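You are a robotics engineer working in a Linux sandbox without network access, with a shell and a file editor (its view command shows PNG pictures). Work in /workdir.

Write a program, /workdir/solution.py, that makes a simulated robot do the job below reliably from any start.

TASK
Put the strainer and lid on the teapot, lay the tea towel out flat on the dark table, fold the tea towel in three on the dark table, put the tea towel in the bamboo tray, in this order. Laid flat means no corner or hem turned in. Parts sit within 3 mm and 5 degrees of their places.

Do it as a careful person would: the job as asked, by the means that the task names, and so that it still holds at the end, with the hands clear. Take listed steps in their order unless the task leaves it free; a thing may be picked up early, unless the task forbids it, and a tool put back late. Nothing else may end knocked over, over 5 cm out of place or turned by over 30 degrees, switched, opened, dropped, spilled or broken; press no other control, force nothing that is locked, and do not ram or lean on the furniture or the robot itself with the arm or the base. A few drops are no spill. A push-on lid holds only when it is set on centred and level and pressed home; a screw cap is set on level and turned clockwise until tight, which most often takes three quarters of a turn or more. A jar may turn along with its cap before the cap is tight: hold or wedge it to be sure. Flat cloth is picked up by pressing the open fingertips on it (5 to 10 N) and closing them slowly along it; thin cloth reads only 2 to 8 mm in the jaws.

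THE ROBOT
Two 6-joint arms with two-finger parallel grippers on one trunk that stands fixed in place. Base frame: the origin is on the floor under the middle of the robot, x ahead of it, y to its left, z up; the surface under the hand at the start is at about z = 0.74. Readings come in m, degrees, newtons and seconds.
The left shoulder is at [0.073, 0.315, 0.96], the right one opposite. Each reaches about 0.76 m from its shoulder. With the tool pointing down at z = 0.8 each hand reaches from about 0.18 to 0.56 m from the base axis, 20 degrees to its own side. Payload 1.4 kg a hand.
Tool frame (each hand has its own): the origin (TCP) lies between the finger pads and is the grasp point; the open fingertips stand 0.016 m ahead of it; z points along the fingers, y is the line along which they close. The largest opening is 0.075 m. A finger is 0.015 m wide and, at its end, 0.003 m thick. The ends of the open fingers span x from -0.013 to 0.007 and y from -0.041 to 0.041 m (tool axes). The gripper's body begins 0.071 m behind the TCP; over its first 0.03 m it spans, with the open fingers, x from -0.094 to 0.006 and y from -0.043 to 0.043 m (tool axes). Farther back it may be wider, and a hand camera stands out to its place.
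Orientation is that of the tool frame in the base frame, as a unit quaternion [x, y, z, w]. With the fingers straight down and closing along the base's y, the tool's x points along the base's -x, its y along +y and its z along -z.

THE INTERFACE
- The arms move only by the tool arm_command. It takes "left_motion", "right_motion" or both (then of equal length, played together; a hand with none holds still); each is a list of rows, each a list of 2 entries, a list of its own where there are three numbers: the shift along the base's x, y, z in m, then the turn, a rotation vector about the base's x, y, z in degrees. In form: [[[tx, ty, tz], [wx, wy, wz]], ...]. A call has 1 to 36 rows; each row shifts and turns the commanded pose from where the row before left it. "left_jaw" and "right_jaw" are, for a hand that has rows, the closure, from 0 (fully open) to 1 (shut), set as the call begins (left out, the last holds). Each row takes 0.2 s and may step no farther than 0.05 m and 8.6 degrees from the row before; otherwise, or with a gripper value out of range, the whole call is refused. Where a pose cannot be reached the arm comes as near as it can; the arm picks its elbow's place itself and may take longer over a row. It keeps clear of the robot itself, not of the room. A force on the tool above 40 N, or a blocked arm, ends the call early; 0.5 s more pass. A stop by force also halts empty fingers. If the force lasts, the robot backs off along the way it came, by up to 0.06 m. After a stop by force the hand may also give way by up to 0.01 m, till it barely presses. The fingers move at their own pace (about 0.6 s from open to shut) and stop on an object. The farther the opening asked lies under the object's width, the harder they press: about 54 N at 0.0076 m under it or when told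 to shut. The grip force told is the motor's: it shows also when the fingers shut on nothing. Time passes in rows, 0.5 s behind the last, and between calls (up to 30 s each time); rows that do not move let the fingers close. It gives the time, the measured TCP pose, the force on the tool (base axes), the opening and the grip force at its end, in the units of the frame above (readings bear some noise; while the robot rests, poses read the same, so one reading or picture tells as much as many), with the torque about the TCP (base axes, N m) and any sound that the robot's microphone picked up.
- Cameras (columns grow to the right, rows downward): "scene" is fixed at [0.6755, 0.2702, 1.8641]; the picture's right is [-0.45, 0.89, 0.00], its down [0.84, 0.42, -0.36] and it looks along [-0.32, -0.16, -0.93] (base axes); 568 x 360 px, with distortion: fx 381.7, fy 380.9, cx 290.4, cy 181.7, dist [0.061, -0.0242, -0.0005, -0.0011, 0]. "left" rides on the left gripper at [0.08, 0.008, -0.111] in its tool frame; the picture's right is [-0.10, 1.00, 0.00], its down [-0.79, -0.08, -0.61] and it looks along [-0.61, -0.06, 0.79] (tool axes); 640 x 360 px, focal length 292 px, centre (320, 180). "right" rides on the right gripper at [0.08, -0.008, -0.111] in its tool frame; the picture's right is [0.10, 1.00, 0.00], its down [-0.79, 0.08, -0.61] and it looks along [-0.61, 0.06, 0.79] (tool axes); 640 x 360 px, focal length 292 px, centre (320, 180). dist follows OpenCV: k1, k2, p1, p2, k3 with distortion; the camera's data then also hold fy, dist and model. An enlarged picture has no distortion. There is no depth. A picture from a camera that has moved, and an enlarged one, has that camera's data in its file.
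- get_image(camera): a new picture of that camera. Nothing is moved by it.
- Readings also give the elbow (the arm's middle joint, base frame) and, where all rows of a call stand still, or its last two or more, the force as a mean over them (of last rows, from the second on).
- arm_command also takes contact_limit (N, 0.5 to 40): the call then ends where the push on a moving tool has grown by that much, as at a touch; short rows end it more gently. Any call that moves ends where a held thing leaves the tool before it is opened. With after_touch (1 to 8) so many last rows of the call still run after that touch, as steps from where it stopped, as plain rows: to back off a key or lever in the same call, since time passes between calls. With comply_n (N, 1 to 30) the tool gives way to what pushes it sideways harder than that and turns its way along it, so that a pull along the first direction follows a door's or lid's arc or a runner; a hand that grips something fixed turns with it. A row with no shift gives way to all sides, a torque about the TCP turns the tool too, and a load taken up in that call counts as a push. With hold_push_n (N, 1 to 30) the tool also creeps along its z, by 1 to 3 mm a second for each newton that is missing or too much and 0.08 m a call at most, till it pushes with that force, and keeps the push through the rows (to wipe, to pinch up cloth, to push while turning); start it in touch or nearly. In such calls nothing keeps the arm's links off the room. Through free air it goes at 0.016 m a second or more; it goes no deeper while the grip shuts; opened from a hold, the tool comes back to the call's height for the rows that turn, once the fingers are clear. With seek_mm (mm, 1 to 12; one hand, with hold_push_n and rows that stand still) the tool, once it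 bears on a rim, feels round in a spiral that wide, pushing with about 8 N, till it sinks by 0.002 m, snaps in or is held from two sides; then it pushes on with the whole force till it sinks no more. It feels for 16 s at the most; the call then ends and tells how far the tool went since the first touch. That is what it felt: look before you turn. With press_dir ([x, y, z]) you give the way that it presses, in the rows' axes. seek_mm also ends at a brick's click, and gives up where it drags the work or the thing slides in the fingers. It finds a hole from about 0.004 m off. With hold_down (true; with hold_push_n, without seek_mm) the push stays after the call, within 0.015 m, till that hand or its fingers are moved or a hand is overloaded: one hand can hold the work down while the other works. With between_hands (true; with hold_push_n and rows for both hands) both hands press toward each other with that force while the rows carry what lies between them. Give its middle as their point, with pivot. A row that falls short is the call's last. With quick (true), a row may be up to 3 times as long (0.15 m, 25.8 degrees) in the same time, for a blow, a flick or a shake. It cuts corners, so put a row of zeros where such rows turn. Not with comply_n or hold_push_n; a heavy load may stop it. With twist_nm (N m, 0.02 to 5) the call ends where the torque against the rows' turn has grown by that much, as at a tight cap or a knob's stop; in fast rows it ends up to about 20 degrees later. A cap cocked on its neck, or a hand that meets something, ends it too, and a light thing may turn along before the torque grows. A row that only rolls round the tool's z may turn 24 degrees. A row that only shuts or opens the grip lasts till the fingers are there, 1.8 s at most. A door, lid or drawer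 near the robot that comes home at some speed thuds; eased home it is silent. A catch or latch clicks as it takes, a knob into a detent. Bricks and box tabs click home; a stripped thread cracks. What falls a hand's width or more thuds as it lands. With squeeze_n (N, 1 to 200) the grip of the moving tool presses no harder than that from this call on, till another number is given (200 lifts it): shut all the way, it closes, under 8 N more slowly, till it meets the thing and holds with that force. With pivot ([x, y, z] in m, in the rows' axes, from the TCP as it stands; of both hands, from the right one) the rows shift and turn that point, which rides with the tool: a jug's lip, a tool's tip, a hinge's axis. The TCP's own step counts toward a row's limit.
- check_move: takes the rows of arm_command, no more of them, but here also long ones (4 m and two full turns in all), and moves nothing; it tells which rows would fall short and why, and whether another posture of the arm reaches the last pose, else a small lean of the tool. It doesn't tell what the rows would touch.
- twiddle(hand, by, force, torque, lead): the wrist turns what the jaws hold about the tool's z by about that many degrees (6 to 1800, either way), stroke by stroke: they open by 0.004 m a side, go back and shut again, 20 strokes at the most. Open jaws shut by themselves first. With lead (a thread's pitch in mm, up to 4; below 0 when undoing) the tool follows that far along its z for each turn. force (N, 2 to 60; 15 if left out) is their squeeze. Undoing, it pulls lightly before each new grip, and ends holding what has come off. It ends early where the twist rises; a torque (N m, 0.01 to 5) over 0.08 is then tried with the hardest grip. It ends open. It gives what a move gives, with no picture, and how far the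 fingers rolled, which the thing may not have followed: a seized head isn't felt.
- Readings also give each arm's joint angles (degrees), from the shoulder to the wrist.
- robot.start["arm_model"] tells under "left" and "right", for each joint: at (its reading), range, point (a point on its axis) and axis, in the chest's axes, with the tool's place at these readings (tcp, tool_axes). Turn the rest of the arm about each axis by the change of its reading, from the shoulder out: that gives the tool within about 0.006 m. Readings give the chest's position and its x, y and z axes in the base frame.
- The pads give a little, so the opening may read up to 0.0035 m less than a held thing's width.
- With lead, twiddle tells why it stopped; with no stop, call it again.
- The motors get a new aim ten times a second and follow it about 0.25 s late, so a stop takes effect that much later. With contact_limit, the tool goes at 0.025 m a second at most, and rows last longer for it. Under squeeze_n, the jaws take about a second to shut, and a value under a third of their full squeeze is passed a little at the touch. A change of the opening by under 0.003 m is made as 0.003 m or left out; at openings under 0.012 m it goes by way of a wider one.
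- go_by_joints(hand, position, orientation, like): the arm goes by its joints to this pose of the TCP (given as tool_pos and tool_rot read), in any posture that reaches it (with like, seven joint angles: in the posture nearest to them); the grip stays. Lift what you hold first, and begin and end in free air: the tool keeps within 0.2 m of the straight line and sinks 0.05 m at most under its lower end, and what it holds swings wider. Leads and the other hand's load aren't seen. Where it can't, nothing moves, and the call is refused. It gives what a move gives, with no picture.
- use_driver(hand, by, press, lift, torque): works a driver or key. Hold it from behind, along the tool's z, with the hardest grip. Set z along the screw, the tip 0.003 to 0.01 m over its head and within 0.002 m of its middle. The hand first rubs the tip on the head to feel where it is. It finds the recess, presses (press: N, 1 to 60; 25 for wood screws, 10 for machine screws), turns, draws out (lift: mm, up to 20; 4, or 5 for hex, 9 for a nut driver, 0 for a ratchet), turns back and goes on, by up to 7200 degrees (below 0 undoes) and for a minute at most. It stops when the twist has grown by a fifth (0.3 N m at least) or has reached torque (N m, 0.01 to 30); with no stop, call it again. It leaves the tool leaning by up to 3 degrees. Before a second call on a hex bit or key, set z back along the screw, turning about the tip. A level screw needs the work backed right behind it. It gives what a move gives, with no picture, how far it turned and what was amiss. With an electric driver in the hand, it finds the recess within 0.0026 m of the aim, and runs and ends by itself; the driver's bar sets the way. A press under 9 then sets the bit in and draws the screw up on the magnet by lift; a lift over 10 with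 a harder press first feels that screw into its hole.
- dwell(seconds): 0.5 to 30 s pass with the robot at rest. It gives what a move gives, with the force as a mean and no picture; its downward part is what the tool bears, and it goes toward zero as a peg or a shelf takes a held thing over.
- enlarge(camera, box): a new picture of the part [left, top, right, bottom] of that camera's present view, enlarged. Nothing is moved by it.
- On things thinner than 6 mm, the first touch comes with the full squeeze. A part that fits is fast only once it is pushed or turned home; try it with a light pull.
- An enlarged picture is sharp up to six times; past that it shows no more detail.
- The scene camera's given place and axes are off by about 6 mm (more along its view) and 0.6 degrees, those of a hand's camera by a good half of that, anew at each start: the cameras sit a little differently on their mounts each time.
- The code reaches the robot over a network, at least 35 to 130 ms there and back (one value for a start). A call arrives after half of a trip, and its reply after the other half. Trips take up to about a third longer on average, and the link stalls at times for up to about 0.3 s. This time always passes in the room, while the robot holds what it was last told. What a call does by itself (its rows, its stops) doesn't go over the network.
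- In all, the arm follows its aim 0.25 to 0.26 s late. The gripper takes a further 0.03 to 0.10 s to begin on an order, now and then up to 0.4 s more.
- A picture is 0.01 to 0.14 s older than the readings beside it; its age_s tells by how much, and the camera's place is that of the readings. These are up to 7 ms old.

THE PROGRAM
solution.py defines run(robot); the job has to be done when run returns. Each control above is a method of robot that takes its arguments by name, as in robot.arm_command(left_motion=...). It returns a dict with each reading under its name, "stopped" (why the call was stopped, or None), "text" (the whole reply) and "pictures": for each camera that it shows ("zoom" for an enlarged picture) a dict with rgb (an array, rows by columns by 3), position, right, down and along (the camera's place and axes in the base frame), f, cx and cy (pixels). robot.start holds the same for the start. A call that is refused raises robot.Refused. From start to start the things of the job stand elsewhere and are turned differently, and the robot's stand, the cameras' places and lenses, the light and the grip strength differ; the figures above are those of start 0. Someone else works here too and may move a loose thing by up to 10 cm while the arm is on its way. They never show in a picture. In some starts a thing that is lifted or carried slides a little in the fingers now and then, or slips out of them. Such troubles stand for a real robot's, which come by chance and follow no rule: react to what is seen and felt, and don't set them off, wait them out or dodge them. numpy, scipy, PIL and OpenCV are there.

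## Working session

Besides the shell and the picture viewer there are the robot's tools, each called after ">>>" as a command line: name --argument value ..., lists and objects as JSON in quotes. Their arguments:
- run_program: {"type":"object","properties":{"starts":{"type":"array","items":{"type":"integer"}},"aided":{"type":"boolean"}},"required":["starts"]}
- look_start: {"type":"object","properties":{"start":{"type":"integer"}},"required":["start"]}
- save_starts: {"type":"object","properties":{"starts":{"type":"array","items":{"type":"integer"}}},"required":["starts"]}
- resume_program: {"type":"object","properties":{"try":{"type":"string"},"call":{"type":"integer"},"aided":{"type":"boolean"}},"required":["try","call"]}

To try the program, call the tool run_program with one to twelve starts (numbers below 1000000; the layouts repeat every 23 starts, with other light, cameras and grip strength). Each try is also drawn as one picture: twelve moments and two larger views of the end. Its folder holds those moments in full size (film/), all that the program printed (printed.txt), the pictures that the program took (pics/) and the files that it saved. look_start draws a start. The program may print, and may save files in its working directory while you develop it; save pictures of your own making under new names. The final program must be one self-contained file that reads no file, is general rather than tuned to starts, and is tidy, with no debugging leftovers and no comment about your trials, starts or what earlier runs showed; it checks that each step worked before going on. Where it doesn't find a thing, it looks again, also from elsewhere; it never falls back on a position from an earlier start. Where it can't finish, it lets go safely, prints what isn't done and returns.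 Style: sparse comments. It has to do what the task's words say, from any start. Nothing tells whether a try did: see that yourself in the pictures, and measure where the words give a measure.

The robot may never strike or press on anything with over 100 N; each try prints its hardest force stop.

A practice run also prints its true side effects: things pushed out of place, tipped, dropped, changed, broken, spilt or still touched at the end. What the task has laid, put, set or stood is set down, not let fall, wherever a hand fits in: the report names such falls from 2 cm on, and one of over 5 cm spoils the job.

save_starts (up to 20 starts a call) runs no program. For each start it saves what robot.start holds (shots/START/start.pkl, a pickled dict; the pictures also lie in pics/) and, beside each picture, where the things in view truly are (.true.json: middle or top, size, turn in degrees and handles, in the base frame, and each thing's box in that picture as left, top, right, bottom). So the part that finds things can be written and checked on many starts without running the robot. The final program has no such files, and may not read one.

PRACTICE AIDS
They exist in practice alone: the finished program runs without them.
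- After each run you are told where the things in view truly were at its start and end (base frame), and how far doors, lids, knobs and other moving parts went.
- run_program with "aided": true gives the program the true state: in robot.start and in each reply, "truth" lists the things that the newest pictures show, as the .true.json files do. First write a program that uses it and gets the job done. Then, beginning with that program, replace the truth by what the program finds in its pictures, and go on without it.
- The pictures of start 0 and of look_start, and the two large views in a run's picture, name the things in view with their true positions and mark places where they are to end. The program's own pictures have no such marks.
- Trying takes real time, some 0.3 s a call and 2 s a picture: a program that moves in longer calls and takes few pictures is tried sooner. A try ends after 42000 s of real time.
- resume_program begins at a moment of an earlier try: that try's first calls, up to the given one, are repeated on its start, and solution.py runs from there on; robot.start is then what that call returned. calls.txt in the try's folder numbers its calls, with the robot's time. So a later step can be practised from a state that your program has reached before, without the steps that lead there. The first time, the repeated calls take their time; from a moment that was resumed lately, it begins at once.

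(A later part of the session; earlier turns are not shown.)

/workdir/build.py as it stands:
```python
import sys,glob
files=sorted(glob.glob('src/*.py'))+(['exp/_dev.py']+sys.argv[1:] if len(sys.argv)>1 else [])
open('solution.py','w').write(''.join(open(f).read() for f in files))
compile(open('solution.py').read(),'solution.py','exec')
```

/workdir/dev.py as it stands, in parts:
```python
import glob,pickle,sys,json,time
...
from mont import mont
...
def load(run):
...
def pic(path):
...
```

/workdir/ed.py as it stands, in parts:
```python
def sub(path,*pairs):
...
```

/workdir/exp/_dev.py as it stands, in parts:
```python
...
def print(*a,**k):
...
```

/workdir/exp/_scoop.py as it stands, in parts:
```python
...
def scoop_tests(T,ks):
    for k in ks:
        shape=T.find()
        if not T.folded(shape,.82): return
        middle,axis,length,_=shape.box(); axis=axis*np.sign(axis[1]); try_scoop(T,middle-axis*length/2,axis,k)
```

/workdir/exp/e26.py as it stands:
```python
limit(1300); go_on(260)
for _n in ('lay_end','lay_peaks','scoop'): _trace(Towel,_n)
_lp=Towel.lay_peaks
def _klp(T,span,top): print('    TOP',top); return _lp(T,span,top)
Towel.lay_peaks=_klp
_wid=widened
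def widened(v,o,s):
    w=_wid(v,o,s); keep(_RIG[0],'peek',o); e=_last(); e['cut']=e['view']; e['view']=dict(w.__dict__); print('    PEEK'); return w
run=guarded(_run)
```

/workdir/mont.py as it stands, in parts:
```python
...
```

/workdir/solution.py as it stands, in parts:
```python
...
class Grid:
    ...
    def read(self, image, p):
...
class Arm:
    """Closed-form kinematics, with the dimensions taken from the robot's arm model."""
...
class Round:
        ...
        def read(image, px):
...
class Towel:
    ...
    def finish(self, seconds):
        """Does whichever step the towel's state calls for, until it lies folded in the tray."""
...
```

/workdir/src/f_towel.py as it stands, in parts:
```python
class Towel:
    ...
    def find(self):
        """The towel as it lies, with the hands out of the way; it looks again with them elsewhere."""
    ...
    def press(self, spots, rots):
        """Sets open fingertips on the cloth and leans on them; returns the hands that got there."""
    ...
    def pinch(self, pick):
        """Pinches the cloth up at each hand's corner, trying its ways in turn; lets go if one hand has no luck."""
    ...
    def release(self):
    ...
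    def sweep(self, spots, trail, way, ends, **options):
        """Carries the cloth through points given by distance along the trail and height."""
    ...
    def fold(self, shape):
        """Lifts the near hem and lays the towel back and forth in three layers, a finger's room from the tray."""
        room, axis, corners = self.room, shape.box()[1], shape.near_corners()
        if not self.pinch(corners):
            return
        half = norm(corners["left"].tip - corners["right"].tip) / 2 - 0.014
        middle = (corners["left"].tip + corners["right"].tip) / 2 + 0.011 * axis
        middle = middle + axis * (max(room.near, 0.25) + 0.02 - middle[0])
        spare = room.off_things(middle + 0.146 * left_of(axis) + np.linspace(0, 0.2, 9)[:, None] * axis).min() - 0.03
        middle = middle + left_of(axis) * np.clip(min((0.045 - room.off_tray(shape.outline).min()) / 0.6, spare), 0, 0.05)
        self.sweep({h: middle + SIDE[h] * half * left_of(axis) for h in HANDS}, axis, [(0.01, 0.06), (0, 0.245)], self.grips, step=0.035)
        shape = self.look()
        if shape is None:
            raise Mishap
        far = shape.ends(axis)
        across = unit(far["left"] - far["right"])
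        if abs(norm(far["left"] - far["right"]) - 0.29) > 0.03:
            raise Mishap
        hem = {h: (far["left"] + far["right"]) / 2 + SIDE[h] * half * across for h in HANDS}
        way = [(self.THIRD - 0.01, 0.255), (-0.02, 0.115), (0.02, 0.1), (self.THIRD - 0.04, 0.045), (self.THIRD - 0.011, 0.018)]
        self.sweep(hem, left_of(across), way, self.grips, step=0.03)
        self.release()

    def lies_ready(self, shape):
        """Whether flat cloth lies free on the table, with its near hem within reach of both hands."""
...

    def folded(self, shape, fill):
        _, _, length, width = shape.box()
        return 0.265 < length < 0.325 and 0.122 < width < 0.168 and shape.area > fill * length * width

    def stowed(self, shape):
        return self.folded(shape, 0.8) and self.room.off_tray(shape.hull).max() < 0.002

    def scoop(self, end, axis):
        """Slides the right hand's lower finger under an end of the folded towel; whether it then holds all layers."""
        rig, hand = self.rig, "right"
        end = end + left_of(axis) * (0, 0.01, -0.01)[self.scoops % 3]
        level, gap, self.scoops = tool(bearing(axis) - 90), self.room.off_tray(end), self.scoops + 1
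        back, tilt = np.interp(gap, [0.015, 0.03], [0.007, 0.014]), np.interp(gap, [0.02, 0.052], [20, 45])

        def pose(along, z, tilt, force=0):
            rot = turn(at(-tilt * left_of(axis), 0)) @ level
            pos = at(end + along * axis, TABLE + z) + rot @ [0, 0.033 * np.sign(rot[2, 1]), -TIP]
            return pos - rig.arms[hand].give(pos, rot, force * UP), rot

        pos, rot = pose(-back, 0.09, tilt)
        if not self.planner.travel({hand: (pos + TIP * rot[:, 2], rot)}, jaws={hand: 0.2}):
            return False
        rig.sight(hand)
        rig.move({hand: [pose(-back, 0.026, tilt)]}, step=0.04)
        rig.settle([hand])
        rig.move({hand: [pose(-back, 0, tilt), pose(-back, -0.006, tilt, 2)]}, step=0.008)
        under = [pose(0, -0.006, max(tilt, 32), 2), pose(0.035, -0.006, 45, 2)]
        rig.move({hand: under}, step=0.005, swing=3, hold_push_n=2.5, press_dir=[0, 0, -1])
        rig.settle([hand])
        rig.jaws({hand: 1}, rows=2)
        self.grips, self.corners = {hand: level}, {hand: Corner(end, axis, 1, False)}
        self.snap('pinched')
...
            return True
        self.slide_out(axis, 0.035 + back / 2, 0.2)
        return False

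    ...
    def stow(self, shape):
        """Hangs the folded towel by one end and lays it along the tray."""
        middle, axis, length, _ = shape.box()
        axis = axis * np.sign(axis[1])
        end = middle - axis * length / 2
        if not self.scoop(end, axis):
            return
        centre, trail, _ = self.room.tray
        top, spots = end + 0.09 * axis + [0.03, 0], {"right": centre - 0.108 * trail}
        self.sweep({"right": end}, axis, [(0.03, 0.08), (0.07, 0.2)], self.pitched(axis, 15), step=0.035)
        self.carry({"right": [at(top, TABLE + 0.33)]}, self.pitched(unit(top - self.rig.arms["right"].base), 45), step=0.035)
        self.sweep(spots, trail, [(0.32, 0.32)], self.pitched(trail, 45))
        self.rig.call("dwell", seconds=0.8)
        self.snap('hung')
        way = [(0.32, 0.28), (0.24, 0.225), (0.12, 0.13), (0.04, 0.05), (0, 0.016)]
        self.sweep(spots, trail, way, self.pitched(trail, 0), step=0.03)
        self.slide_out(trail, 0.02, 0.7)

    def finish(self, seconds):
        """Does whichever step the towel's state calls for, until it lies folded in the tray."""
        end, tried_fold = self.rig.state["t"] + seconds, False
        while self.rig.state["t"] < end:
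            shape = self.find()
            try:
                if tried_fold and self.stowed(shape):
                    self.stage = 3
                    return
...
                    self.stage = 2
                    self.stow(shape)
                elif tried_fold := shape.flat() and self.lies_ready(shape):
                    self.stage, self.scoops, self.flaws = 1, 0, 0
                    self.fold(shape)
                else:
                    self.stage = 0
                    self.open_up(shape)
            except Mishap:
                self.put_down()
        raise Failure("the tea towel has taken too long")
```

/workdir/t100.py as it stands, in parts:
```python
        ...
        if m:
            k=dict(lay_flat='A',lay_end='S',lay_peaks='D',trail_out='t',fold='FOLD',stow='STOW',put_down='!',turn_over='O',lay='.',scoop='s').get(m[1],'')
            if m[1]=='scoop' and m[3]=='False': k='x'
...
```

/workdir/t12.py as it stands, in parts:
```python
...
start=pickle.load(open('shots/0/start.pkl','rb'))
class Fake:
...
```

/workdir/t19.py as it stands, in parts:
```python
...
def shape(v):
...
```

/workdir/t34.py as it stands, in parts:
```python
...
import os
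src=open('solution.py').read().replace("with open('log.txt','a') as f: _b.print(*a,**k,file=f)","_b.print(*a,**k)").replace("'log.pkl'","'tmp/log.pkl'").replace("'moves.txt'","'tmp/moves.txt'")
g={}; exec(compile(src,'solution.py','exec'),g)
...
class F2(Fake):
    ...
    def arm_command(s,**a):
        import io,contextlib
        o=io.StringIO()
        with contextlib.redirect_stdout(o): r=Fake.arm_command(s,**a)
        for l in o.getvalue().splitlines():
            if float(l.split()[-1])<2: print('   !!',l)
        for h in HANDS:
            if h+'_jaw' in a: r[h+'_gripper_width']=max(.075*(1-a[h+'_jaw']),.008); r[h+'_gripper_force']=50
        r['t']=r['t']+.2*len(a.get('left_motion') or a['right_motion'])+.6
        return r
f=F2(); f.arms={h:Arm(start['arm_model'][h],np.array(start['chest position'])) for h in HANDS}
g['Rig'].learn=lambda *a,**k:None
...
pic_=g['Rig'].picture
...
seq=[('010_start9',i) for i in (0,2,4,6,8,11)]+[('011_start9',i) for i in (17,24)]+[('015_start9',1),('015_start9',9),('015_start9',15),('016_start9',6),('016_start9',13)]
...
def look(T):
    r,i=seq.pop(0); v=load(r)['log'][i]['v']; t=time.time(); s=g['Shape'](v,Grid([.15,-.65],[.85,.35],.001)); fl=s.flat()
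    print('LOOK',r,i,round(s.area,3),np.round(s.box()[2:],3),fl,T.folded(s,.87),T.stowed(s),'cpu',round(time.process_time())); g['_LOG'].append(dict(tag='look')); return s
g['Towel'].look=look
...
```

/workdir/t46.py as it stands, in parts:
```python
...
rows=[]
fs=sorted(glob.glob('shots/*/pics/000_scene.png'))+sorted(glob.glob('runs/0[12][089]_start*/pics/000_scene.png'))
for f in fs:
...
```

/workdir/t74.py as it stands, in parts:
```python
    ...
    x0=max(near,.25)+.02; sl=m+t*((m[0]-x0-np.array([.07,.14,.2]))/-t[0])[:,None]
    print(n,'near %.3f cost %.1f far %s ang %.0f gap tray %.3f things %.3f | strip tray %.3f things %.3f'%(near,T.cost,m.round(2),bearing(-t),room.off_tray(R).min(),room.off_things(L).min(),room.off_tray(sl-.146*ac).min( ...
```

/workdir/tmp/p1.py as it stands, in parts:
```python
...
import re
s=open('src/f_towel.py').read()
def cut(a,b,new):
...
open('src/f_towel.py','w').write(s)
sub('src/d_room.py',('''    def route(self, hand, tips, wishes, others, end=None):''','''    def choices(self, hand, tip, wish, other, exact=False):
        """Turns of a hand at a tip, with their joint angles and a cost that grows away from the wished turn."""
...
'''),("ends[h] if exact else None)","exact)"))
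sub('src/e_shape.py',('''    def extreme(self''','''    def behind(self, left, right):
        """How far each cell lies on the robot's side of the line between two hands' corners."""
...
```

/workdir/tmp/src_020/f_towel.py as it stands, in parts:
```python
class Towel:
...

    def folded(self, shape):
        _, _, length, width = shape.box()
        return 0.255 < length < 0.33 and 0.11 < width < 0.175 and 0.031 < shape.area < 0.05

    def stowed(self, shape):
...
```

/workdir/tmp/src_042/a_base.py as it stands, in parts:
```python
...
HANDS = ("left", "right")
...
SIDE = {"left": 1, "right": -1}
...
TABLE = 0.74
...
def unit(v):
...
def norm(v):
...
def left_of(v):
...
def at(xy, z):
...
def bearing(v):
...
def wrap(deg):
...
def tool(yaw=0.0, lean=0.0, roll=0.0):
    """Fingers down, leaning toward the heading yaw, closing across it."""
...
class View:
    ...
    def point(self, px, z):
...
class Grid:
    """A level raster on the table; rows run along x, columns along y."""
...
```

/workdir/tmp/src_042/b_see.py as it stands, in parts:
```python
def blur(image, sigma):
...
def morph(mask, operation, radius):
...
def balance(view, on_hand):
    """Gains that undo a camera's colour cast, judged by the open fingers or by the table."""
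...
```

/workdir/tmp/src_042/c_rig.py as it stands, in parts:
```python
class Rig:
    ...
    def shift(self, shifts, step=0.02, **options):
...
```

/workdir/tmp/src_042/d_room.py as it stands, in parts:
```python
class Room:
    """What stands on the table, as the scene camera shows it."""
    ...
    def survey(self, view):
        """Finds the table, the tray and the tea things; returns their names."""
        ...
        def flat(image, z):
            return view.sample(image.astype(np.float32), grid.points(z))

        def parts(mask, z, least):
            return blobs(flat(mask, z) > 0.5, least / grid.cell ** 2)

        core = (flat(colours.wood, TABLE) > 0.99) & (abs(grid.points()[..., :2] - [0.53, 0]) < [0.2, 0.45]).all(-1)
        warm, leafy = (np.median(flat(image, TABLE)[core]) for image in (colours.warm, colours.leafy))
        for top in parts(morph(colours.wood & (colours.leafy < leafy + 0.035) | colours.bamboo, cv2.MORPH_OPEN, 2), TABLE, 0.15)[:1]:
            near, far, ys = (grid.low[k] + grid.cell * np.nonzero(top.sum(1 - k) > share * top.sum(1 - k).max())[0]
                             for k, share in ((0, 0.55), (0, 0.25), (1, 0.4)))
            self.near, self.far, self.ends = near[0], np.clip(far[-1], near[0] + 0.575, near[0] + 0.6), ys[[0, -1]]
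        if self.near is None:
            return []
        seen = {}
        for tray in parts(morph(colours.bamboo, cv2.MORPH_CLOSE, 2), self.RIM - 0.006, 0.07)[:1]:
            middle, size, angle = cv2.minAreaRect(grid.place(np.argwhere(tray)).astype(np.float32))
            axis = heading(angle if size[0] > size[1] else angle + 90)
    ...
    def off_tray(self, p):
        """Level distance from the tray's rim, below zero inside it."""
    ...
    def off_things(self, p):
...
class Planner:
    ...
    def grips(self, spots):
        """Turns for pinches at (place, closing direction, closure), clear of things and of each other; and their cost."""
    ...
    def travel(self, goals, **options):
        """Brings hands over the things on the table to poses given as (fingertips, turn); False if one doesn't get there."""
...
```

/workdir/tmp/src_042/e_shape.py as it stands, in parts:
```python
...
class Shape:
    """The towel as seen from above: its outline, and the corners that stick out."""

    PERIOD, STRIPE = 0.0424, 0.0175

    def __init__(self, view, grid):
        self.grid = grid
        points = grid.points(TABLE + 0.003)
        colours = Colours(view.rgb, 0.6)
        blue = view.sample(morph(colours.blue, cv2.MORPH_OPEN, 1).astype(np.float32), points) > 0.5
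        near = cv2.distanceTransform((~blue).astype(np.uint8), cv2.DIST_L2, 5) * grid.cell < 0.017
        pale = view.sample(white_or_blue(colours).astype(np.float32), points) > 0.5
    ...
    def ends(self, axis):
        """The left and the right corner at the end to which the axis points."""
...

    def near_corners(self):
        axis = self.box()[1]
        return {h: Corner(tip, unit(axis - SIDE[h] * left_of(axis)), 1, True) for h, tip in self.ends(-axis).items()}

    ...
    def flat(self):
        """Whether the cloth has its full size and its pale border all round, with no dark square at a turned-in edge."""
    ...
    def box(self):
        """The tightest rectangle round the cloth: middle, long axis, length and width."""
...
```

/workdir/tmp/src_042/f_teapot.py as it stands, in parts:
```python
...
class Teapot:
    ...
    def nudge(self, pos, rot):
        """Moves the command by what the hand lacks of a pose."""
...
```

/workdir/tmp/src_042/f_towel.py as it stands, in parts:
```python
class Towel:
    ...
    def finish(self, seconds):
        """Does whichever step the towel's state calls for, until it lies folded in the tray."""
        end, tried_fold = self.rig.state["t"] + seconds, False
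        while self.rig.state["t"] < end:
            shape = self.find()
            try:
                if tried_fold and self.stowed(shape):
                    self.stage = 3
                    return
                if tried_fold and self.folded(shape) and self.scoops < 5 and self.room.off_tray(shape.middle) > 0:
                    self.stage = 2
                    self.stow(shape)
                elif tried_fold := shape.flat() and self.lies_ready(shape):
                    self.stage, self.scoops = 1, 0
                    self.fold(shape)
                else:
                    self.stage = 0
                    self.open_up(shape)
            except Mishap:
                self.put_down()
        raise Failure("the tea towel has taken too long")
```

View /workdir/tmp/m.png

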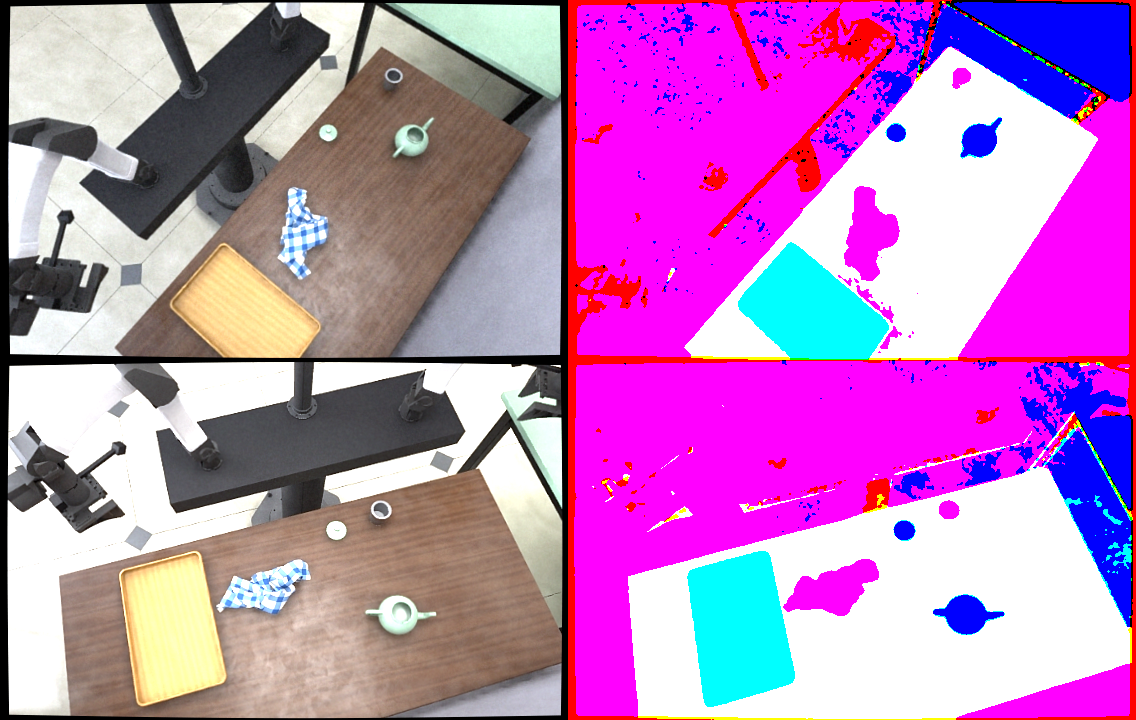

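```bash
cd /workdir && python3 - <<'EOF'
from ed import sub
sub('src/d_room.py',
("""        for top in parts(morph(colours.wood & (colours.leafy < leafy + 0.035) | colours.bamboo, cv2.MORPH_OPEN, 2), TABLE, 0.15)[:1]:
""","""        wooden = morph(morph(colours.wood & (colours.leafy < leafy + 0.035) | colours.bamboo, cv2.MORPH_OPEN, 2), cv2.MORPH_CLOSE, 3)
        for top in parts(wooden, TABLE, 0.15)[:self.near is None]:
"""))
sub('src/e_shape.py',
("""    def near_corners(self):""","""    def far_hem(self, axis):
        \"\"\"The middle of the hem to which the axis points and the way along it; the left arm may hide its left end.\"\"\"
        left, right = self.ends(axis).values()
        if abs(norm(left - right) - self.WIDTH) < 0.015:
            return (left + right) / 2, unit(left - right)
        across = unit(max(self.outline[abs(norm(self.outline - right) - 0.17) < 0.003], key=axis.dot, default=left) - right)
        return right + self.WIDTH / 2 * across, across

    def near_corners(self):"""),
("    PERIOD, STRIPE = 0.0424, 0.0175","    WIDTH, PERIOD, STRIPE = 0.291, 0.0424, 0.0175"))
sub('src/f_towel.py',
("""        far = shape.ends(axis)
        across = unit(far["left"] - far["right"])
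        if abs(norm(far["left"] - far["right"]) - 0.29) > 0.03:
            raise Mishap
        hem = {h: (far["left"] + far["right"]) / 2 + SIDE[h] * half * across for h in HANDS}
""","""        far, across = shape.far_hem(axis)
        if abs(across @ axis) > 0.3 or norm(far - middle - 0.25 * axis) > 0.09:
            raise Mishap
        hem = {h: far + SIDE[h] * half * across for h in HANDS}
"""))
EOF
cat > t107.py <<'EOF'
from dev import *
import glob
bad=0
for f in sorted(glob.glob('shots/*/pics/000_scene.png')+glob.glob('runs/043*/pics/002_scene.png')):
    v=pic(f); g=balance(pic(f.replace('002','000')),False); v.rgb=np.clip(v.rgb*g+.5,0,255).astype(np.uint8); R=Room(); R.survey(v)
    print(f.split('/')[1][-3:],'%.3f %.3f %.2f %.2f'%(R.near,R.far-R.near,*R.ends),end=' | ')
print()
for run in sorted(glob.glob('runs/043_start*')+glob.glob('runs/032_start*')):
    L=[e for e in load(run[5:])['log'] if e['tag'] in('look','held')]
    for i,e in enumerate(L):
        if e['tag']!='held': continue
        def sh(e): v=e['v']; c=v.point(np.array(v.rgb.shape[1::-1])/2,TABLE)[:2]; return Shape(v,Grid(c-.35,c+.35,.001))
        s0,s=sh(L[i-1]),sh(e); ax=s0.box()[1]; far,ac=s.far_hem(ax); l,r=s.ends(ax).values()
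        ac2=unit(max(s.outline[abs(norm(s.outline-r)-.17)<.003],key=ax.dot)-r); f2=r+.1455*ac2
        c=s0.near_corners(); m=(c['left'].tip+c['right'].tip)/2+.011*ax; m=m+ax*(max(e['room']['near'],.25)+.02-m[0])
        print(run[-3:],'width %.3f'%norm(l-r),'ang %.0f'%wrap(bearing(ac)-90-bearing(ax)),'fallback: d',((f2-far)*1000).round(),'%.1f'%(bearing(ac2)-bearing(ac)),'along %.3f lat %.3f'%((far-m)@ax,(far-m)@left_of(ax)))
EOF
python3 t107.py
```

```text
369 0.246 0.596 -0.73 0.56 | 371 0.202 0.596 -0.76 0.53 | 372 0.188 0.590 -0.64 0.64 | 375 0.302 0.600 -0.53 0.59 | 376 0.288 0.600 -0.66 0.64 | 379 0.224 0.600 -0.59 0.52 | 380 0.286 0.600 -0.63 0.64 | 383 0.228 0.600 -0.81 0.49 | 385 0.276 0.600 -0.74 0.53 | 388 0.182 0.596 -0.80 0.49 | 389 0.296 0.600 -0.75 0.54 | 390 0.296 0.575 -0.69 0.59 | 0 0.204 0.596 -0.60 0.69 | 1 0.244 0.594 -0.74 0.54 | 10 0.188 0.592 -0.75 0.54 | 11 0.230 0.596 -0.59 0.63 | 12 0.306 0.588 -0.59 0.69 | 13 0.246 0.586 -0.59 0.69 | 14 0.240 0.596 -0.69 0.61 | 15 0.244 0.592 -0.79 0.50 | 16 0.202 0.590 -0.70 0.58 | 17 0.276 0.600 -0.76 0.54 | 18 0.304 0.592 -0.55 0.68 | 19 0.194 0.586 -0.61 0.66 | 2 0.236 0.598 -0.70 0.60 | 20 0.196 0.590 -0.78 0.51 | 21 0.296 0.598 -0.62 0.55 | 22 0.284 0.594 -0.70 0.57 | 23 0.192 0.596 -0.61 0.69 | 24 0.244 0.600 -0.76 0.41 | 25 0.246 0.594 -0.67 0.61 | 26 0.198 0.600 -0.75 0.55 | 27 0.206 0.586 -0.63 0.64 | 28 0.192 0.590 -0.65 0.63 | 29 0.188 0.596 -0.75 0.54 | 3 0.192 0.575 -0.74 0.54 | 30 0.284 0.575 -0.69 0.61 | 31 0.290 0.592 -0.65 0.63 | 32 0.232 0.596 -0.66 0.64 | 326 0.180 0.592 -0.65 0.64 | 33 0.188 0.598 -0.58 0.54 | 334 0.302 0.600 -0.59 0.71 | 34 0.256 0.575 -0.58 0.70 | 35 0.300 0.590 -0.58 0.70 | 36 0.234 0.594 -0.59 0.70 | 37 0.240 0.598 -0.70 0.60 | 38 0.240 0.594 -0.79 0.50 | 39 0.188 0.594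 -0.69 0.61 | 4 0.194 0.590 -0.64 0.65 | 5 0.210 0.596 -0.67 0.62 | 6 0.194 0.575 -0.74 0.55 | 7 0.288 0.592 -0.69 0.60 | 8 0.298 0.592 -0.64 0.64 | 9 0.242 0.598 -0.66 0.64 | 
322 width 0.292 ang -2 fallback: d [-2. -1.] 0.9 along 0.245 lat 0.020
323 width 0.288 ang -0 fallback: d [0. 1.] -0.2 along 0.228 lat 0.055
326 width 0.287 ang -1 fallback: d [-1.  2.] 0.5 along 0.230 lat 0.039
351 width 0.287 ang -2 fallback: d [-1.  2.] 0.5 along 0.244 lat -0.012
353 width 0.290 ang -1 fallback: d [-0.  0.] 0.2 along 0.238 lat 0.032
356 width 0.290 ang -1 fallback: d [1. 1.] -0.2 along 0.236 lat 0.046
366 width 0.290 ang -4 fallback: d [-1.  0.] 0.4 along 0.237 lat -0.007
369 width 0.287 ang 7 fallback: d [-4.  2.] 1.3 along 0.213 lat 0.047
369 width 0.287 ang 3 fallback: d [-2.  2.] 0.6 along 0.239 lat 0.038
371 width 0.292 ang 2 fallback: d [-1. -1.] 0.2 along 0.233 lat 0.011
372 width 0.285 ang 2 fallback: d [3. 3.] -1.0 along 0.221 lat 0.024
372 width 0.288 ang -3 fallback: d [-2.  2.] 0.9 along 0.237 lat 0.028
375 width 0.287 ang -1 fallback: d [-1.  2.] 0.2 along 0.227 lat -0.004
376 width 0.212 ang 4 fallback: d [0. 0.] 0.0 along 0.239 lat 0.036
376 width 0.176 ang 10 fallback: d [0. 0.] 0.0 along 0.205 lat 0.089
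379 width 0.290 ang -0 fallback: d [1. 0.] -0.2 along 0.235 lat 0.029
383 width 0.292 ang -1 fallback: d [-0. -0.] 0.1 along 0.249 lat 0.040
385 width 0.294 ang -1 fallback: d [-0. -2.] 0.1 along 0.229 lat -0.009
388 width 0.287 ang -0 fallback: d [-3.  2.] 1.1 along 0.244 lat 0.022
388 width 0.281 ang 0 fallback: d [-2.  5.] 1.3 along 0.229 lat -0.014
389 width 0.292 ang 1 fallback: d [-0. -0.] 0.0 along 0.234 lat -0.008
390 width 0.279 ang 1 fallback: d [1. 6.] -0.4 along 0.231 lat 0.017
```

```bash
cd /workdir && python3 - <<'EOF'
from ed import sub
sub('src/e_shape.py',
("""        across = unit(max(self.outline[abs(norm(self.outline - right) - 0.17) < 0.003], key=axis.dot, default=left) - right)
""","""        ring = self.outline[abs(norm(self.outline - right) - 0.7 * norm(left - right)) < 0.003]
        across = unit(max(ring, key=axis.dot) - right)
"""))
sub('src/f_towel.py',
("norm(far - middle - 0.25 * axis) > 0.09","norm(far - middle - 0.235 * axis) > 0.09"),
("""        if not self.pinch(corners):
            return
        half""","""        if not self.pinch(corners):
            return False
        half"""),
("""        self.sweep(hem, left_of(across), way, self.grips, step=0.03)
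        self.release()
""","""        self.sweep(hem, left_of(across), way, self.grips, step=0.03)
        self.release()
        return True
"""),
("    def scoop(self, end, axis):","""    def nudge(self, spot, way, distance):
        \"\"\"Presses on the folded towel and slides it along.\"\"\"
        spots = {"right": (spot, left_of(way), 0.3)}
        rots = self.planner.grips(spots)[0]
        if self.planner.travel({"right": (at(spot, self.HOVER), rots["right"])}, jaws={"right": 0.3}):
            self.grips = rots
            if self.press(spots, rots):
                self.rig.shift({"right": at((distance + 0.006) * way, 0)}, step=0.008)
            self.release()

    def scoop(self, end, axis, gap):"""),
("""        end = end + left_of(axis) * (0, 0.01, -0.01)[self.scoops % 3]
        level, gap, self.scoops = tool(bearing(axis) - 90), self.room.off_tray(end), self.scoops + 1
""","""        level, end = tool(bearing(axis) - 90), end + left_of(axis) * (-0.01, 0, 0.01)[self.scoops % 3]
"""),
("        if rig.width(hand) > (0.0031 if self.scoops < 5 else 0.0012):","        if 0.0028 <= rig.width(hand) < 0.007 or self.scoops > 4 and rig.width(hand) > 0.002:"),
("""        middle, axis, length, _ = shape.box()
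        axis = axis * np.sign(axis[1])
        end = middle - axis * length / 2
        if not self.scoop(end, axis):
            return
        centre, trail, _ = self.room.tray
""","""        room, (middle, axis, length, _) = self.room, shape.box()
        axis, self.scoops = axis * np.sign(axis[1]), self.scoops + 1
        end = middle - axis * length / 2
        gap = min(room.off_tray(end), room.off_things(end) - 0.07)
        spare = [d for d in np.arange(0.01, 0.055 - gap, 0.005) if room.off_things(shape.outline + d * axis).min() > 0.008]
        if gap < 0.025 and spare:
            return self.nudge(middle + 0.06 * axis, axis, spare[-1])
        if gap < 0.014 or not self.scoop(end, axis, gap):
            return
        centre, trail, _ = room.tray
"""),
("""        end, tried_fold = self.rig.state["t"] + seconds, False
        while self.rig.state["t"] < end:
            shape = self.find()
            try:
                if tried_fold and self.stowed(shape):
                    self.stage = 3
                    return
                if tried_fold and self.folded(shape, 0.82 if self.scoops else 0.87) and self.scoops < 6 and self.room.off_tray(shape.middle) > 0:
                    self.stage = 2
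                    self.stow(shape)
                elif tried_fold := shape.flat() and self.lies_ready(shape):
                    self.stage, self.scoops, self.flaws = 1, 0, 0
                    self.fold(shape)
                else:""","""        end = self.rig.state["t"] + seconds
        while self.rig.state["t"] < end:
            shape = self.find()
            try:
                if self.stage == 2 and self.stowed(shape):
                    self.stage = 3
                    return
                if self.stage == 2 and self.folded(shape) and self.scoops < 8 and self.room.off_tray(shape.middle) > 0:
                    self.stow(shape)
                elif shape.flat() and self.lies_ready(shape):
                    self.stage, self.scoops, self.flaws = 1, 0, 0
                    self.stage += self.fold(shape)
                else:"""),
("""    def folded(self, shape, fill):
        _, _, length, width = shape.box()
        return 0.265 < length < 0.325 and 0.122 < width < 0.168 and shape.area > fill * length * width
""","""    def folded(self, shape):
        _, _, length, width = shape.box()
        return 0.265 < length < 0.325 and 0.122 < width < 0.168 and shape.area > (0.82 if self.scoops else 0.87) * length * width
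"""),
("self.folded(shape, 0.8) and","self.folded(shape) and"),
)
EOF
cat exp/e23.py exp/_res.py
```

```text
RUN='032_start326'
JOBS=['shake','lift','edge']
def air(T,tag):
    rig=T.rig; p=np.mean([rig.tip(h) for h in T.grips],0)
    pts=np.array([[p[0]+a,p[1]+b,z] for a in(-.1,.1) for b in(-.17,.17) for z in(TABLE,p[2])])
    keep(rig,'hand',rig.close_up('scene',pts)); rep(rig,tag,list(T.grips))
def shake(T,way,xs):
    t0=T.rig.state['t']
    r=T.rig.send({h:[(at(x*way,0),0*UP) for x in np.diff([0]+xs+[0,0])] for h in T.grips},quick=True)
    print('shake',r,len(xs)+2,'rows in',round(T.rig.state['t']-t0,1)); air(T,'shaken'); T.rig.call('dwell',seconds=2)
def test(robot):
    J=job(JOBS,35); rig,room,planner,T=resumed(robot,RUN); rig.jaws({'left':0},squeeze_n=200)
    def near(shape):
        m,ax,l,w=shape.box(); out={}
        for h in HANDS:
            tip=m-l/2*ax+SIDE[h]*w/2*left_of(ax); out[h]=Corner(shape.outline[norm(shape.outline-tip).argmin()],unit(ax-SIDE[h]*left_of(ax)),1,True)
        return out
    shape=T.find(); pick=near(shape)
    if J=='lift':
        for inset,xs in ((.055,None),(.06,[.03,-.03]*4)):
            c=pick['left']; T.ways=lambda p,h:[(c.tip+inset*c.inward,c.inward,.5)]*2
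            if T.pinch({'left':c}):
                p=c.tip+inset*c.inward; T.sweep({'left':p},c.inward,[(0,.05),(0,.12)],T.grips,step=.02); rig.call('dwell',seconds=1); air(T,'up')
                keep(rig,'hand',rig.look('left'))
                if xs: shake(T,c.inward,xs)
                T.sweep({'left':p},c.inward,[(-.08,.1),(-.06,.07),(0,.01)],T.grips,step=.02); T.release()
            shape=T.find(); pick=near(shape)
        return
    if not T.pinch(pick): return
    if J=='shake':
        hang=T.hang
        def shaken(middle,trail,*a):
            span=hang(middle,trail,*a); air(T,'hung'); shake(T,trail,[.05,.03,-.05,-.03,.05,-.05,.06,-.06,.06,-.06,.06,-.06,.05,-.04]); air(T,'calm'); return span
    T.spread(False,0); shape=T.find()
    pick={h:Corner(tip,unit(-shape.box()[1]*0+unit(shape.about(tip,.04).mean(0)-tip)),1,True) for h,tip in shape.ends(np.array([1.,0])).items()}
    if not T.pinch(pick): return
    if J=='shake': T.hang=shaken
    else:
        def lay_flat(span,ends):
            spots,trail=T.flat_plot(span); x=np.mean([p[0] for p in spots.values()]); run=(x-room.near+.015)/-trail[0]; print('run',run,T.fit(spots,trail,run,.36))
            T.sweep(spots,trail,[(run,.43),(run,.35)],ends,ease=3); air(T,'over')
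            T.sweep(spots,trail,[(.5,.35),(.4,.35),(.277,.29),(.136,.185),(.048,.095),(0,T.headroom(spots,trail)[1])],ends,step=.04,ease=3); T.release()
        T.lay_flat=lay_flat
    T.spread(True,0); T.find()
run=guarded(test)

import os as _os, glob as _glob
def resumed(robot,run):
    L=_pk.load(open(f'/workdir/runs/{run}/log.pkl','rb')); start=dict(L['start']); start['pictures']=_pk.load(open(f'/workdir/shots/{run[9:]}/start.pkl','rb'))['pictures']
    class P:
        def __getattr__(s,n): return start if n=='start' else getattr(robot,n)
    rig=Rig(P()); rig.call('dwell',seconds=0.5); rig.settle()
    room=Room(); room.__dict__.update([e for e in L['log'] if 'room' in e][0]['room']); planner=Planner(rig,room)
    f=sorted(_glob.glob(f'/workdir/runs/*{run[3:]}/cal.pkl'))
    if f:
        c=_pk.load(open(f[0],'rb')); rig.mount=c['mount']; rig.ground.__dict__.update(c['ground'])
        for h in HANDS: rig.drift[h].__dict__.update(c[h])
    else:
        rig.rise(); rig.calibrate()
        c=dict(mount=rig.mount,ground=dict(grain=rig.ground.grain),**{h:{k:v for k,v in rig.drift[h].__dict__.items() if k!='arm'} for h in HANDS})
        _pk.dump(c,open('cal.pkl','wb'))
    return rig,room,planner,Towel(rig,room,planner)
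def job(jobs,first):
    """by the number of finished tries from number first on"""
    k=len({f.split('/')[-2][:3] for f in _glob.glob('/workdir/runs/*/log.pkl') if int(f.split('/')[-2][:3])>=first})
    print('JOB',k,jobs[k%len(jobs)],_time.strftime('%H:%M:%S')); return jobs[k%len(jobs)]
```

```bash
cd /workdir && W=165 C=12 R=15: python3 sheet.py 043 372 && cp tmp/m.png tmp/m1.png && W=165 C=12 R=:12 python3 sheet.py 043 369 383 390 && cp tmp/m.png tmp/m2.png && W=165 C=12 R=10:22 python3 sheet.py 043 388 && python3 -c "
import cv2,numpy as np
cv2.imwrite('tmp/m.png',np.vstack([cv2.imread('tmp/'+f) for f in ('m1.png','m2.png','m.png')]))"
```

```text
(no output)
```

View /workdir/tmp/m.png

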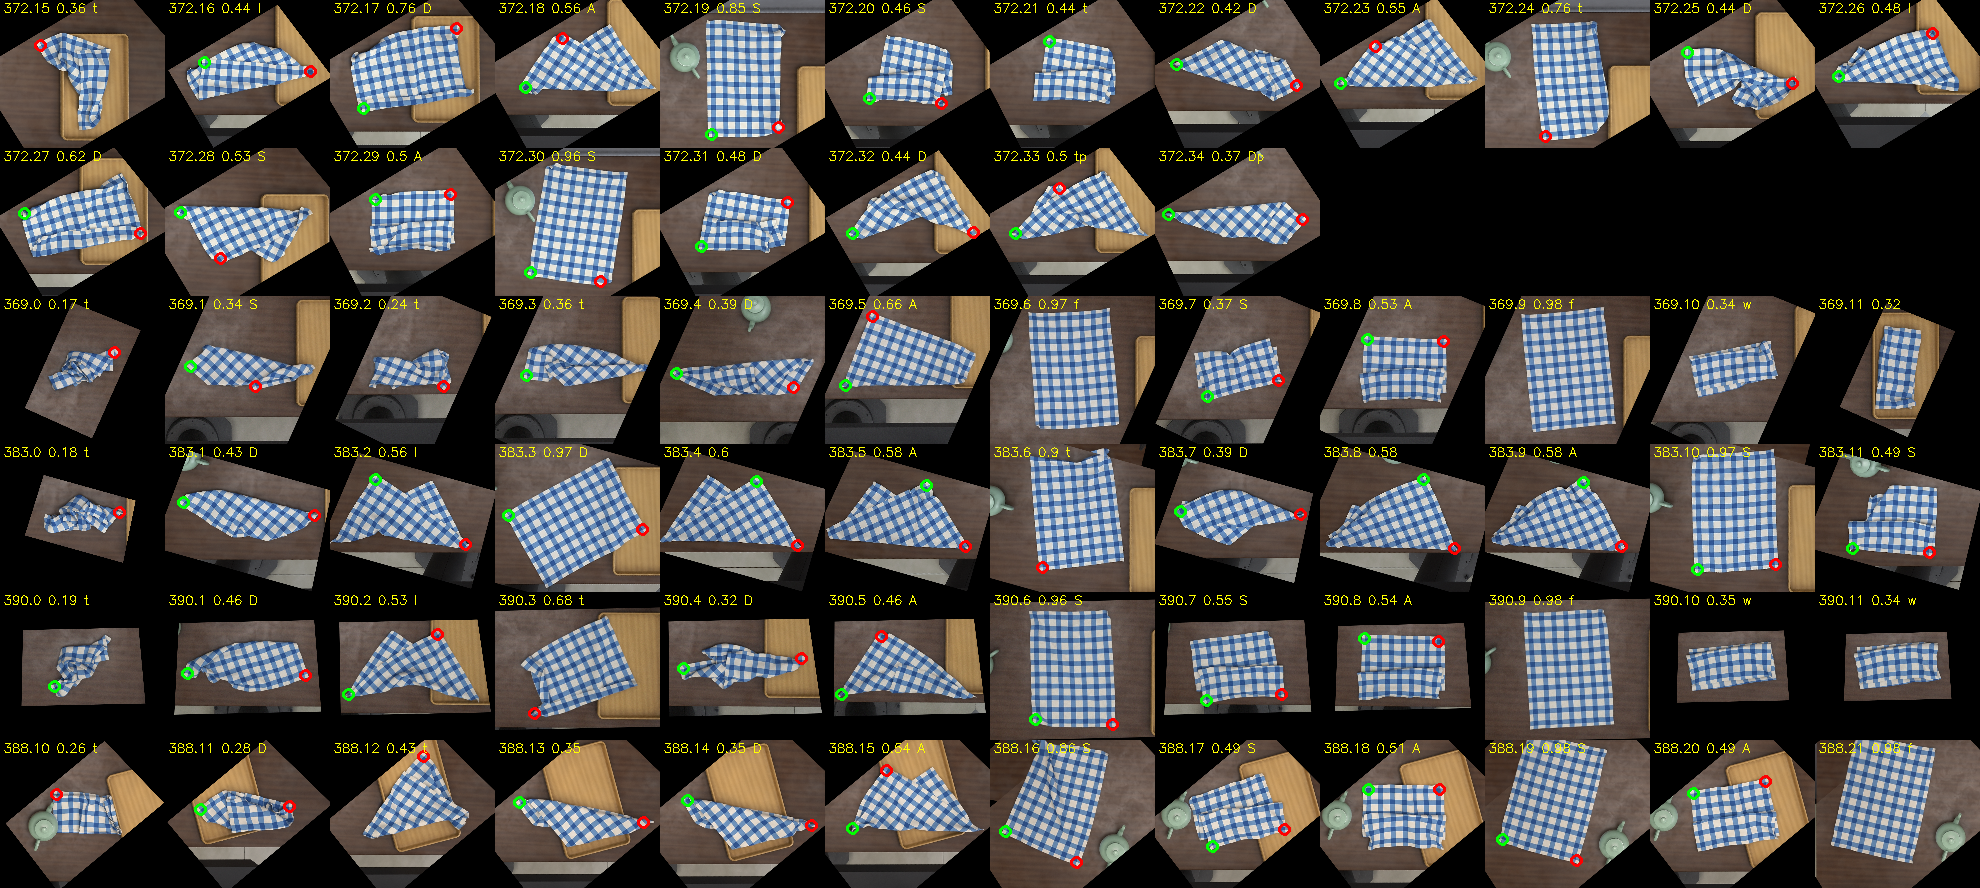

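```bash
cd /workdir && for d in runs/043_start*; do echo -n "${d: -3}: t0=$(grep -m1 '^LOOK 0' $d/log.txt | cut -d' ' -f3) take=$(grep -c '  take' $d/log.txt) ins=$(grep -c '  insert' $d/log.txt) mish=$(grep -c MISHAP $d/log.txt) slip=$(grep -c 'held thing left' $d/moves.txt) leant=$(grep -c leant $d/moves.txt) thud=$(grep -c thud $d/moves.txt) reach=$(grep -c 'out of reach' $d/moves.txt)"; echo; done; grep -h "leant\|thud" runs/043*/moves.txt | sed 's/|.*!!/ /' | cut -c1-200 | head; sed -i 's/limit(1300)/limit(1800)/; s/'"'scoop'"'/'"'scoop','nudge'"'/' exp/e26.py; sed -i "s/scoop='s')/scoop='s',nudge='N')/" t100.py; sed -i 's/T.folded(shape,.82)/T.folded(shape)/' exp/_scoop.py; sed -i 's/T.folded(s,.87)/T.folded(s)/' t34.py; python3 build.py exp/e26.py; cat > t108.py <<'EOF'
# dry run of fold / nudge / scoop / stow on logged views
from t12 import *
src=open('solution.py').read().replace("with open('log.txt','a') as f: _b.print(*a,**k,file=f)","_b.print(*a,**k)").replace("'log.pkl'","'tmp/log.pkl'").replace("'moves.txt'","'tmp/moves.txt'")
g={}; exec(compile(src,'solution.py','exec'),g)
run=sys.argv[1]; D=load(run); st=pickle.load(open(f'shots/{int(run[9:])%23}/start.pkl','rb')); start.update(st); start['stopped']=None; start['text']=''; start.pop('truth',0)
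class F2(Fake):
    class Refused(Exception): pass
    def arm_command(s,**a):
        import io,contextlib
        o=io.StringIO()
        with contextlib.redirect_stdout(o): r=Fake.arm_command(s,**a)
        for l in o.getvalue().splitlines():
            if float(l.split()[-1])<2: print('   !!',l)
        for h in HANDS: r[h+'_gripper_width']=.004; r[h+'_gripper_force']=50
        r['t']=r['t']+.2*len(a.get('left_motion') or a['right_motion'])+.6
        return r
f=F2(); f.arms={h:Arm(start['arm_model'][h],np.array(start['chest position'])) for h in HANDS}
g['Rig'].learn=lambda *a,**k:None; pic_=g['Rig'].picture
def pc(rig,c,b=None):
    l=dict(rig.latest); v=pic_(rig,c,b); rig.latest=l; return v
g['Rig'].picture=pc
L=[e for e in D['log'] if e['tag'] in('look','held')]; seq=[int(x) for x in sys.argv[2:]]
rig=g['Rig'](f); room=g['Room'](); room.__dict__.update(L[0]['room']); T=g['Towel'](rig,room,g['Planner'](rig,room))
def look(T):
    e=L[seq.pop(0)]; v=e['v']; c=v.point(np.array(v.rgb.shape[1::-1])/2,TABLE)[:2]; s=g['Shape'](v,Grid(c-.35,c+.35,.001)); print('LOOK',e['tag'],round(s.area,3),'stage',T.stage); return s
g['Towel'].look=look; T.finish(900); print('stage',T.stage)
EOF
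python3 t108.py 043_start388 3 4 5 6 7 8 2>&1 | grep -v SHUT | cut -c1-140 | head -24; python3 t108.py 043_start376 6 7 11 16 2>&1 | grep -v SHUT | cut -c1-140 | head
```

```text
369: t0=t=98 take=3 ins=2 mish=1 slip=1 leant=0 thud=1 reach=2
371: t0=t=89 take=3 ins=2 mish=2 slip=0 leant=0 thud=0 reach=0
372: t0=t=124 take=4 ins=2 mish=4 slip=2 leant=0 thud=1 reach=1
375: t0=t=80 take=2 ins=2 mish=0 slip=0 leant=0 thud=0 reach=3
376: t0=t=77 take=2 ins=2 mish=2 slip=0 leant=0 thud=0 reach=0
379: t0=t=78 take=2 ins=2 mish=0 slip=0 leant=0 thud=0 reach=0
380: t0=t=70 take=2 ins=2 mish=0 slip=4 leant=0 thud=0 reach=6
383: t0=t=95 take=2 ins=2 mish=0 slip=0 leant=0 thud=0 reach=4
385: t0=t=79 take=2 ins=3 mish=0 slip=0 leant=0 thud=0 reach=0
388: t0=t=78 take=2 ins=2 mish=0 slip=1 leant=0 thud=0 reach=4
389: t0=t=78 take=2 ins=2 mish=0 slip=0 leant=0 thud=0 reach=0
390: t0=t=88 take=3 ins=2 mish=2 slip=1 leant=0 thud=0 reach=2
52 t=58 n=14  heard: thud
53 t=68 n=19  heard: thud
LOOK look 0.116 stage 0
LOOK held 0.1 stage 1
   fold -> True t 19.200000000000006
LOOK look 0.042 stage 2
[pinched] t=32.000000000000014  | r: [ 0.446 -0.295  0.752] F=[-0.  0.  0.] w=4.0
   scoop -> True t 32.000000000000014
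[hung] t=37.80000000000002  | r: [ 0.618 -0.509  1.06 ] F=[-0.  0.  0.] w=4.0
   stow -> None t 44.60000000000003
LOOK look 0.042 stage 2
   nudge -> None t 57.40000000000005
   stow -> None t 57.40000000000005
LOOK look 0.041 stage 2
   nudge -> None t 74.20000000000002
   stow -> None t 74.20000000000002
LOOK look 0.037 stage 2
[pinched] t=87.19999999999999  | r: [ 0.439 -0.302  0.752] F=[-0.  0.  0.] w=4.0
   scoop -> True t 87.19999999999999
[hung] t=92.99999999999997  | r: [ 0.618 -0.509  1.06 ] F=[-0.  0.  0.] w=4.0
   stow -> None t 99.79999999999994
Traceback (most recent call last):
  File "/workdir/t108.py", line 26, in <module>
    g['Towel'].look=look; T.finish(900); print('stage',T.stage)
                          ~~~~~~~~^^^^^
  File "solution.py", line 2171, in <lambda>
LOOK look 0.124 stage 0
LOOK held 0.054 stage 1
   fold -> True t 19.200000000000003
LOOK look 0.042 stage 2
[pinched] t=32.20000000000001  | r: [ 0.445 -0.086  0.751] F=[ 0. -0.  0.] w=4.0
   scoop -> True t 32.20000000000001
[hung] t=38.000000000000014  | r: [ 0.724 -0.373  1.06 ] F=[ 0. -0.  0.] w=4.0
   stow -> None t 44.800000000000026
LOOK look 0.041 stage 2
stage 3
```

```bash
cd /workdir && cat > t109.py <<'EOF'
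from dev import *
import glob
def even(s):
    ax=s.box()[1]; sl=np.tensordot([1,1j],np.gradient(blur(s.dye,1.5)),1)[morph(s.mask,cv2.MORPH_ERODE,5)]/complex(*ax); w=abs(sl)**2
    return (sl**4/(w+1e-9)).sum().real/w.sum()
for run in sorted(sum((glob.glob(f'runs/{r}_start*') for r in sys.argv[1:]),[])):
    L=[e for e in load(run[5:])['log'] if e['tag']=='look']; out=[]
    for i,e in enumerate(L):
        d=L[i-1].get('did','') if i else ''
        if 'fold' in d or 'stow' in d or 'scoop' in d or (i and L[i-1].get('truth') and L[i-1]['truth']['lies_open']>.93 and 'put_down' in d):
            v=e['v']; c=v.point(np.array(v.rgb.shape[1::-1])/2,TABLE)[:2]; s=Shape(v,Grid(c-.25,c+.25,.001)); R=Room(); R.__dict__.update(e['room']); _,_,l,w=s.box()
            out.append(f"{i}{'T' if R.off_tray(s.middle)<0 else ''}:{even(s):.2f}/{s.area/l/w:.2f}")
    if out: print(run[-3:],' '.join(out))
EOF
python3 t109.py 031 032 043
```

```text
323 7:0.41/0.97
325 8:0.41/0.96 9T:0.38/0.92
328 7:0.44/0.97 8T:0.43/0.92
335 6:0.26/0.84 10:0.39/0.97 11T:0.45/0.94
322 4:0.40/0.94 5T:0.46/0.92
323 10:0.36/0.86
326 13:0.41/0.96 14T:0.40/0.92
351 8:0.38/0.95 9:0.44/0.97 10T:0.38/0.66
353 4:0.41/0.94 5T:0.45/0.91
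356 4:0.40/0.94 5T:0.42/0.93
366 10:0.40/0.92 11:0.40/0.94 12:0.40/0.94 13T:0.34/0.83
369 7:0.36/0.85 10:0.35/0.92 11T:0.43/0.90
371 11:0.39/0.92 12T:0.40/0.89
372 4:0.38/0.93 5:0.42/0.92 6:0.41/0.91 7:0.37/0.87 8:0.37/0.87 9T:0.35/0.66 14:0.41/0.96 15T:-0.01/0.57
375 11:0.36/0.95 12:0.36/0.96 13T:0.41/0.91
376 7:0.15/0.85 9:0.23/0.88 10:0.21/0.86 11:0.19/0.86 12:0.19/0.88 13:0.18/0.88 14T:0.23/0.89
379 4:0.37/0.97 5T:0.42/0.92
383 14:0.41/0.95 15T:0.44/0.95
385 19:0.33/0.92 20:0.32/0.93 21:0.34/0.92 22:0.34/0.95 23:0.34/0.94 24T:0.38/0.86
388 4:0.41/0.92 5:0.41/0.92 6:0.36/0.92 7:0.38/0.91 8:0.38/0.91 9:0.37/0.85 10:0.32/0.82 22:0.38/0.96 23T:0.39/0.93
389 13:0.31/0.90 14:0.34/0.90 15T:0.42/0.92
390 10:0.42/0.92 11:0.41/0.91 12:0.42/0.92 13:0.41/0.93 14:0.38/0.91 15T:0.41/0.92
```

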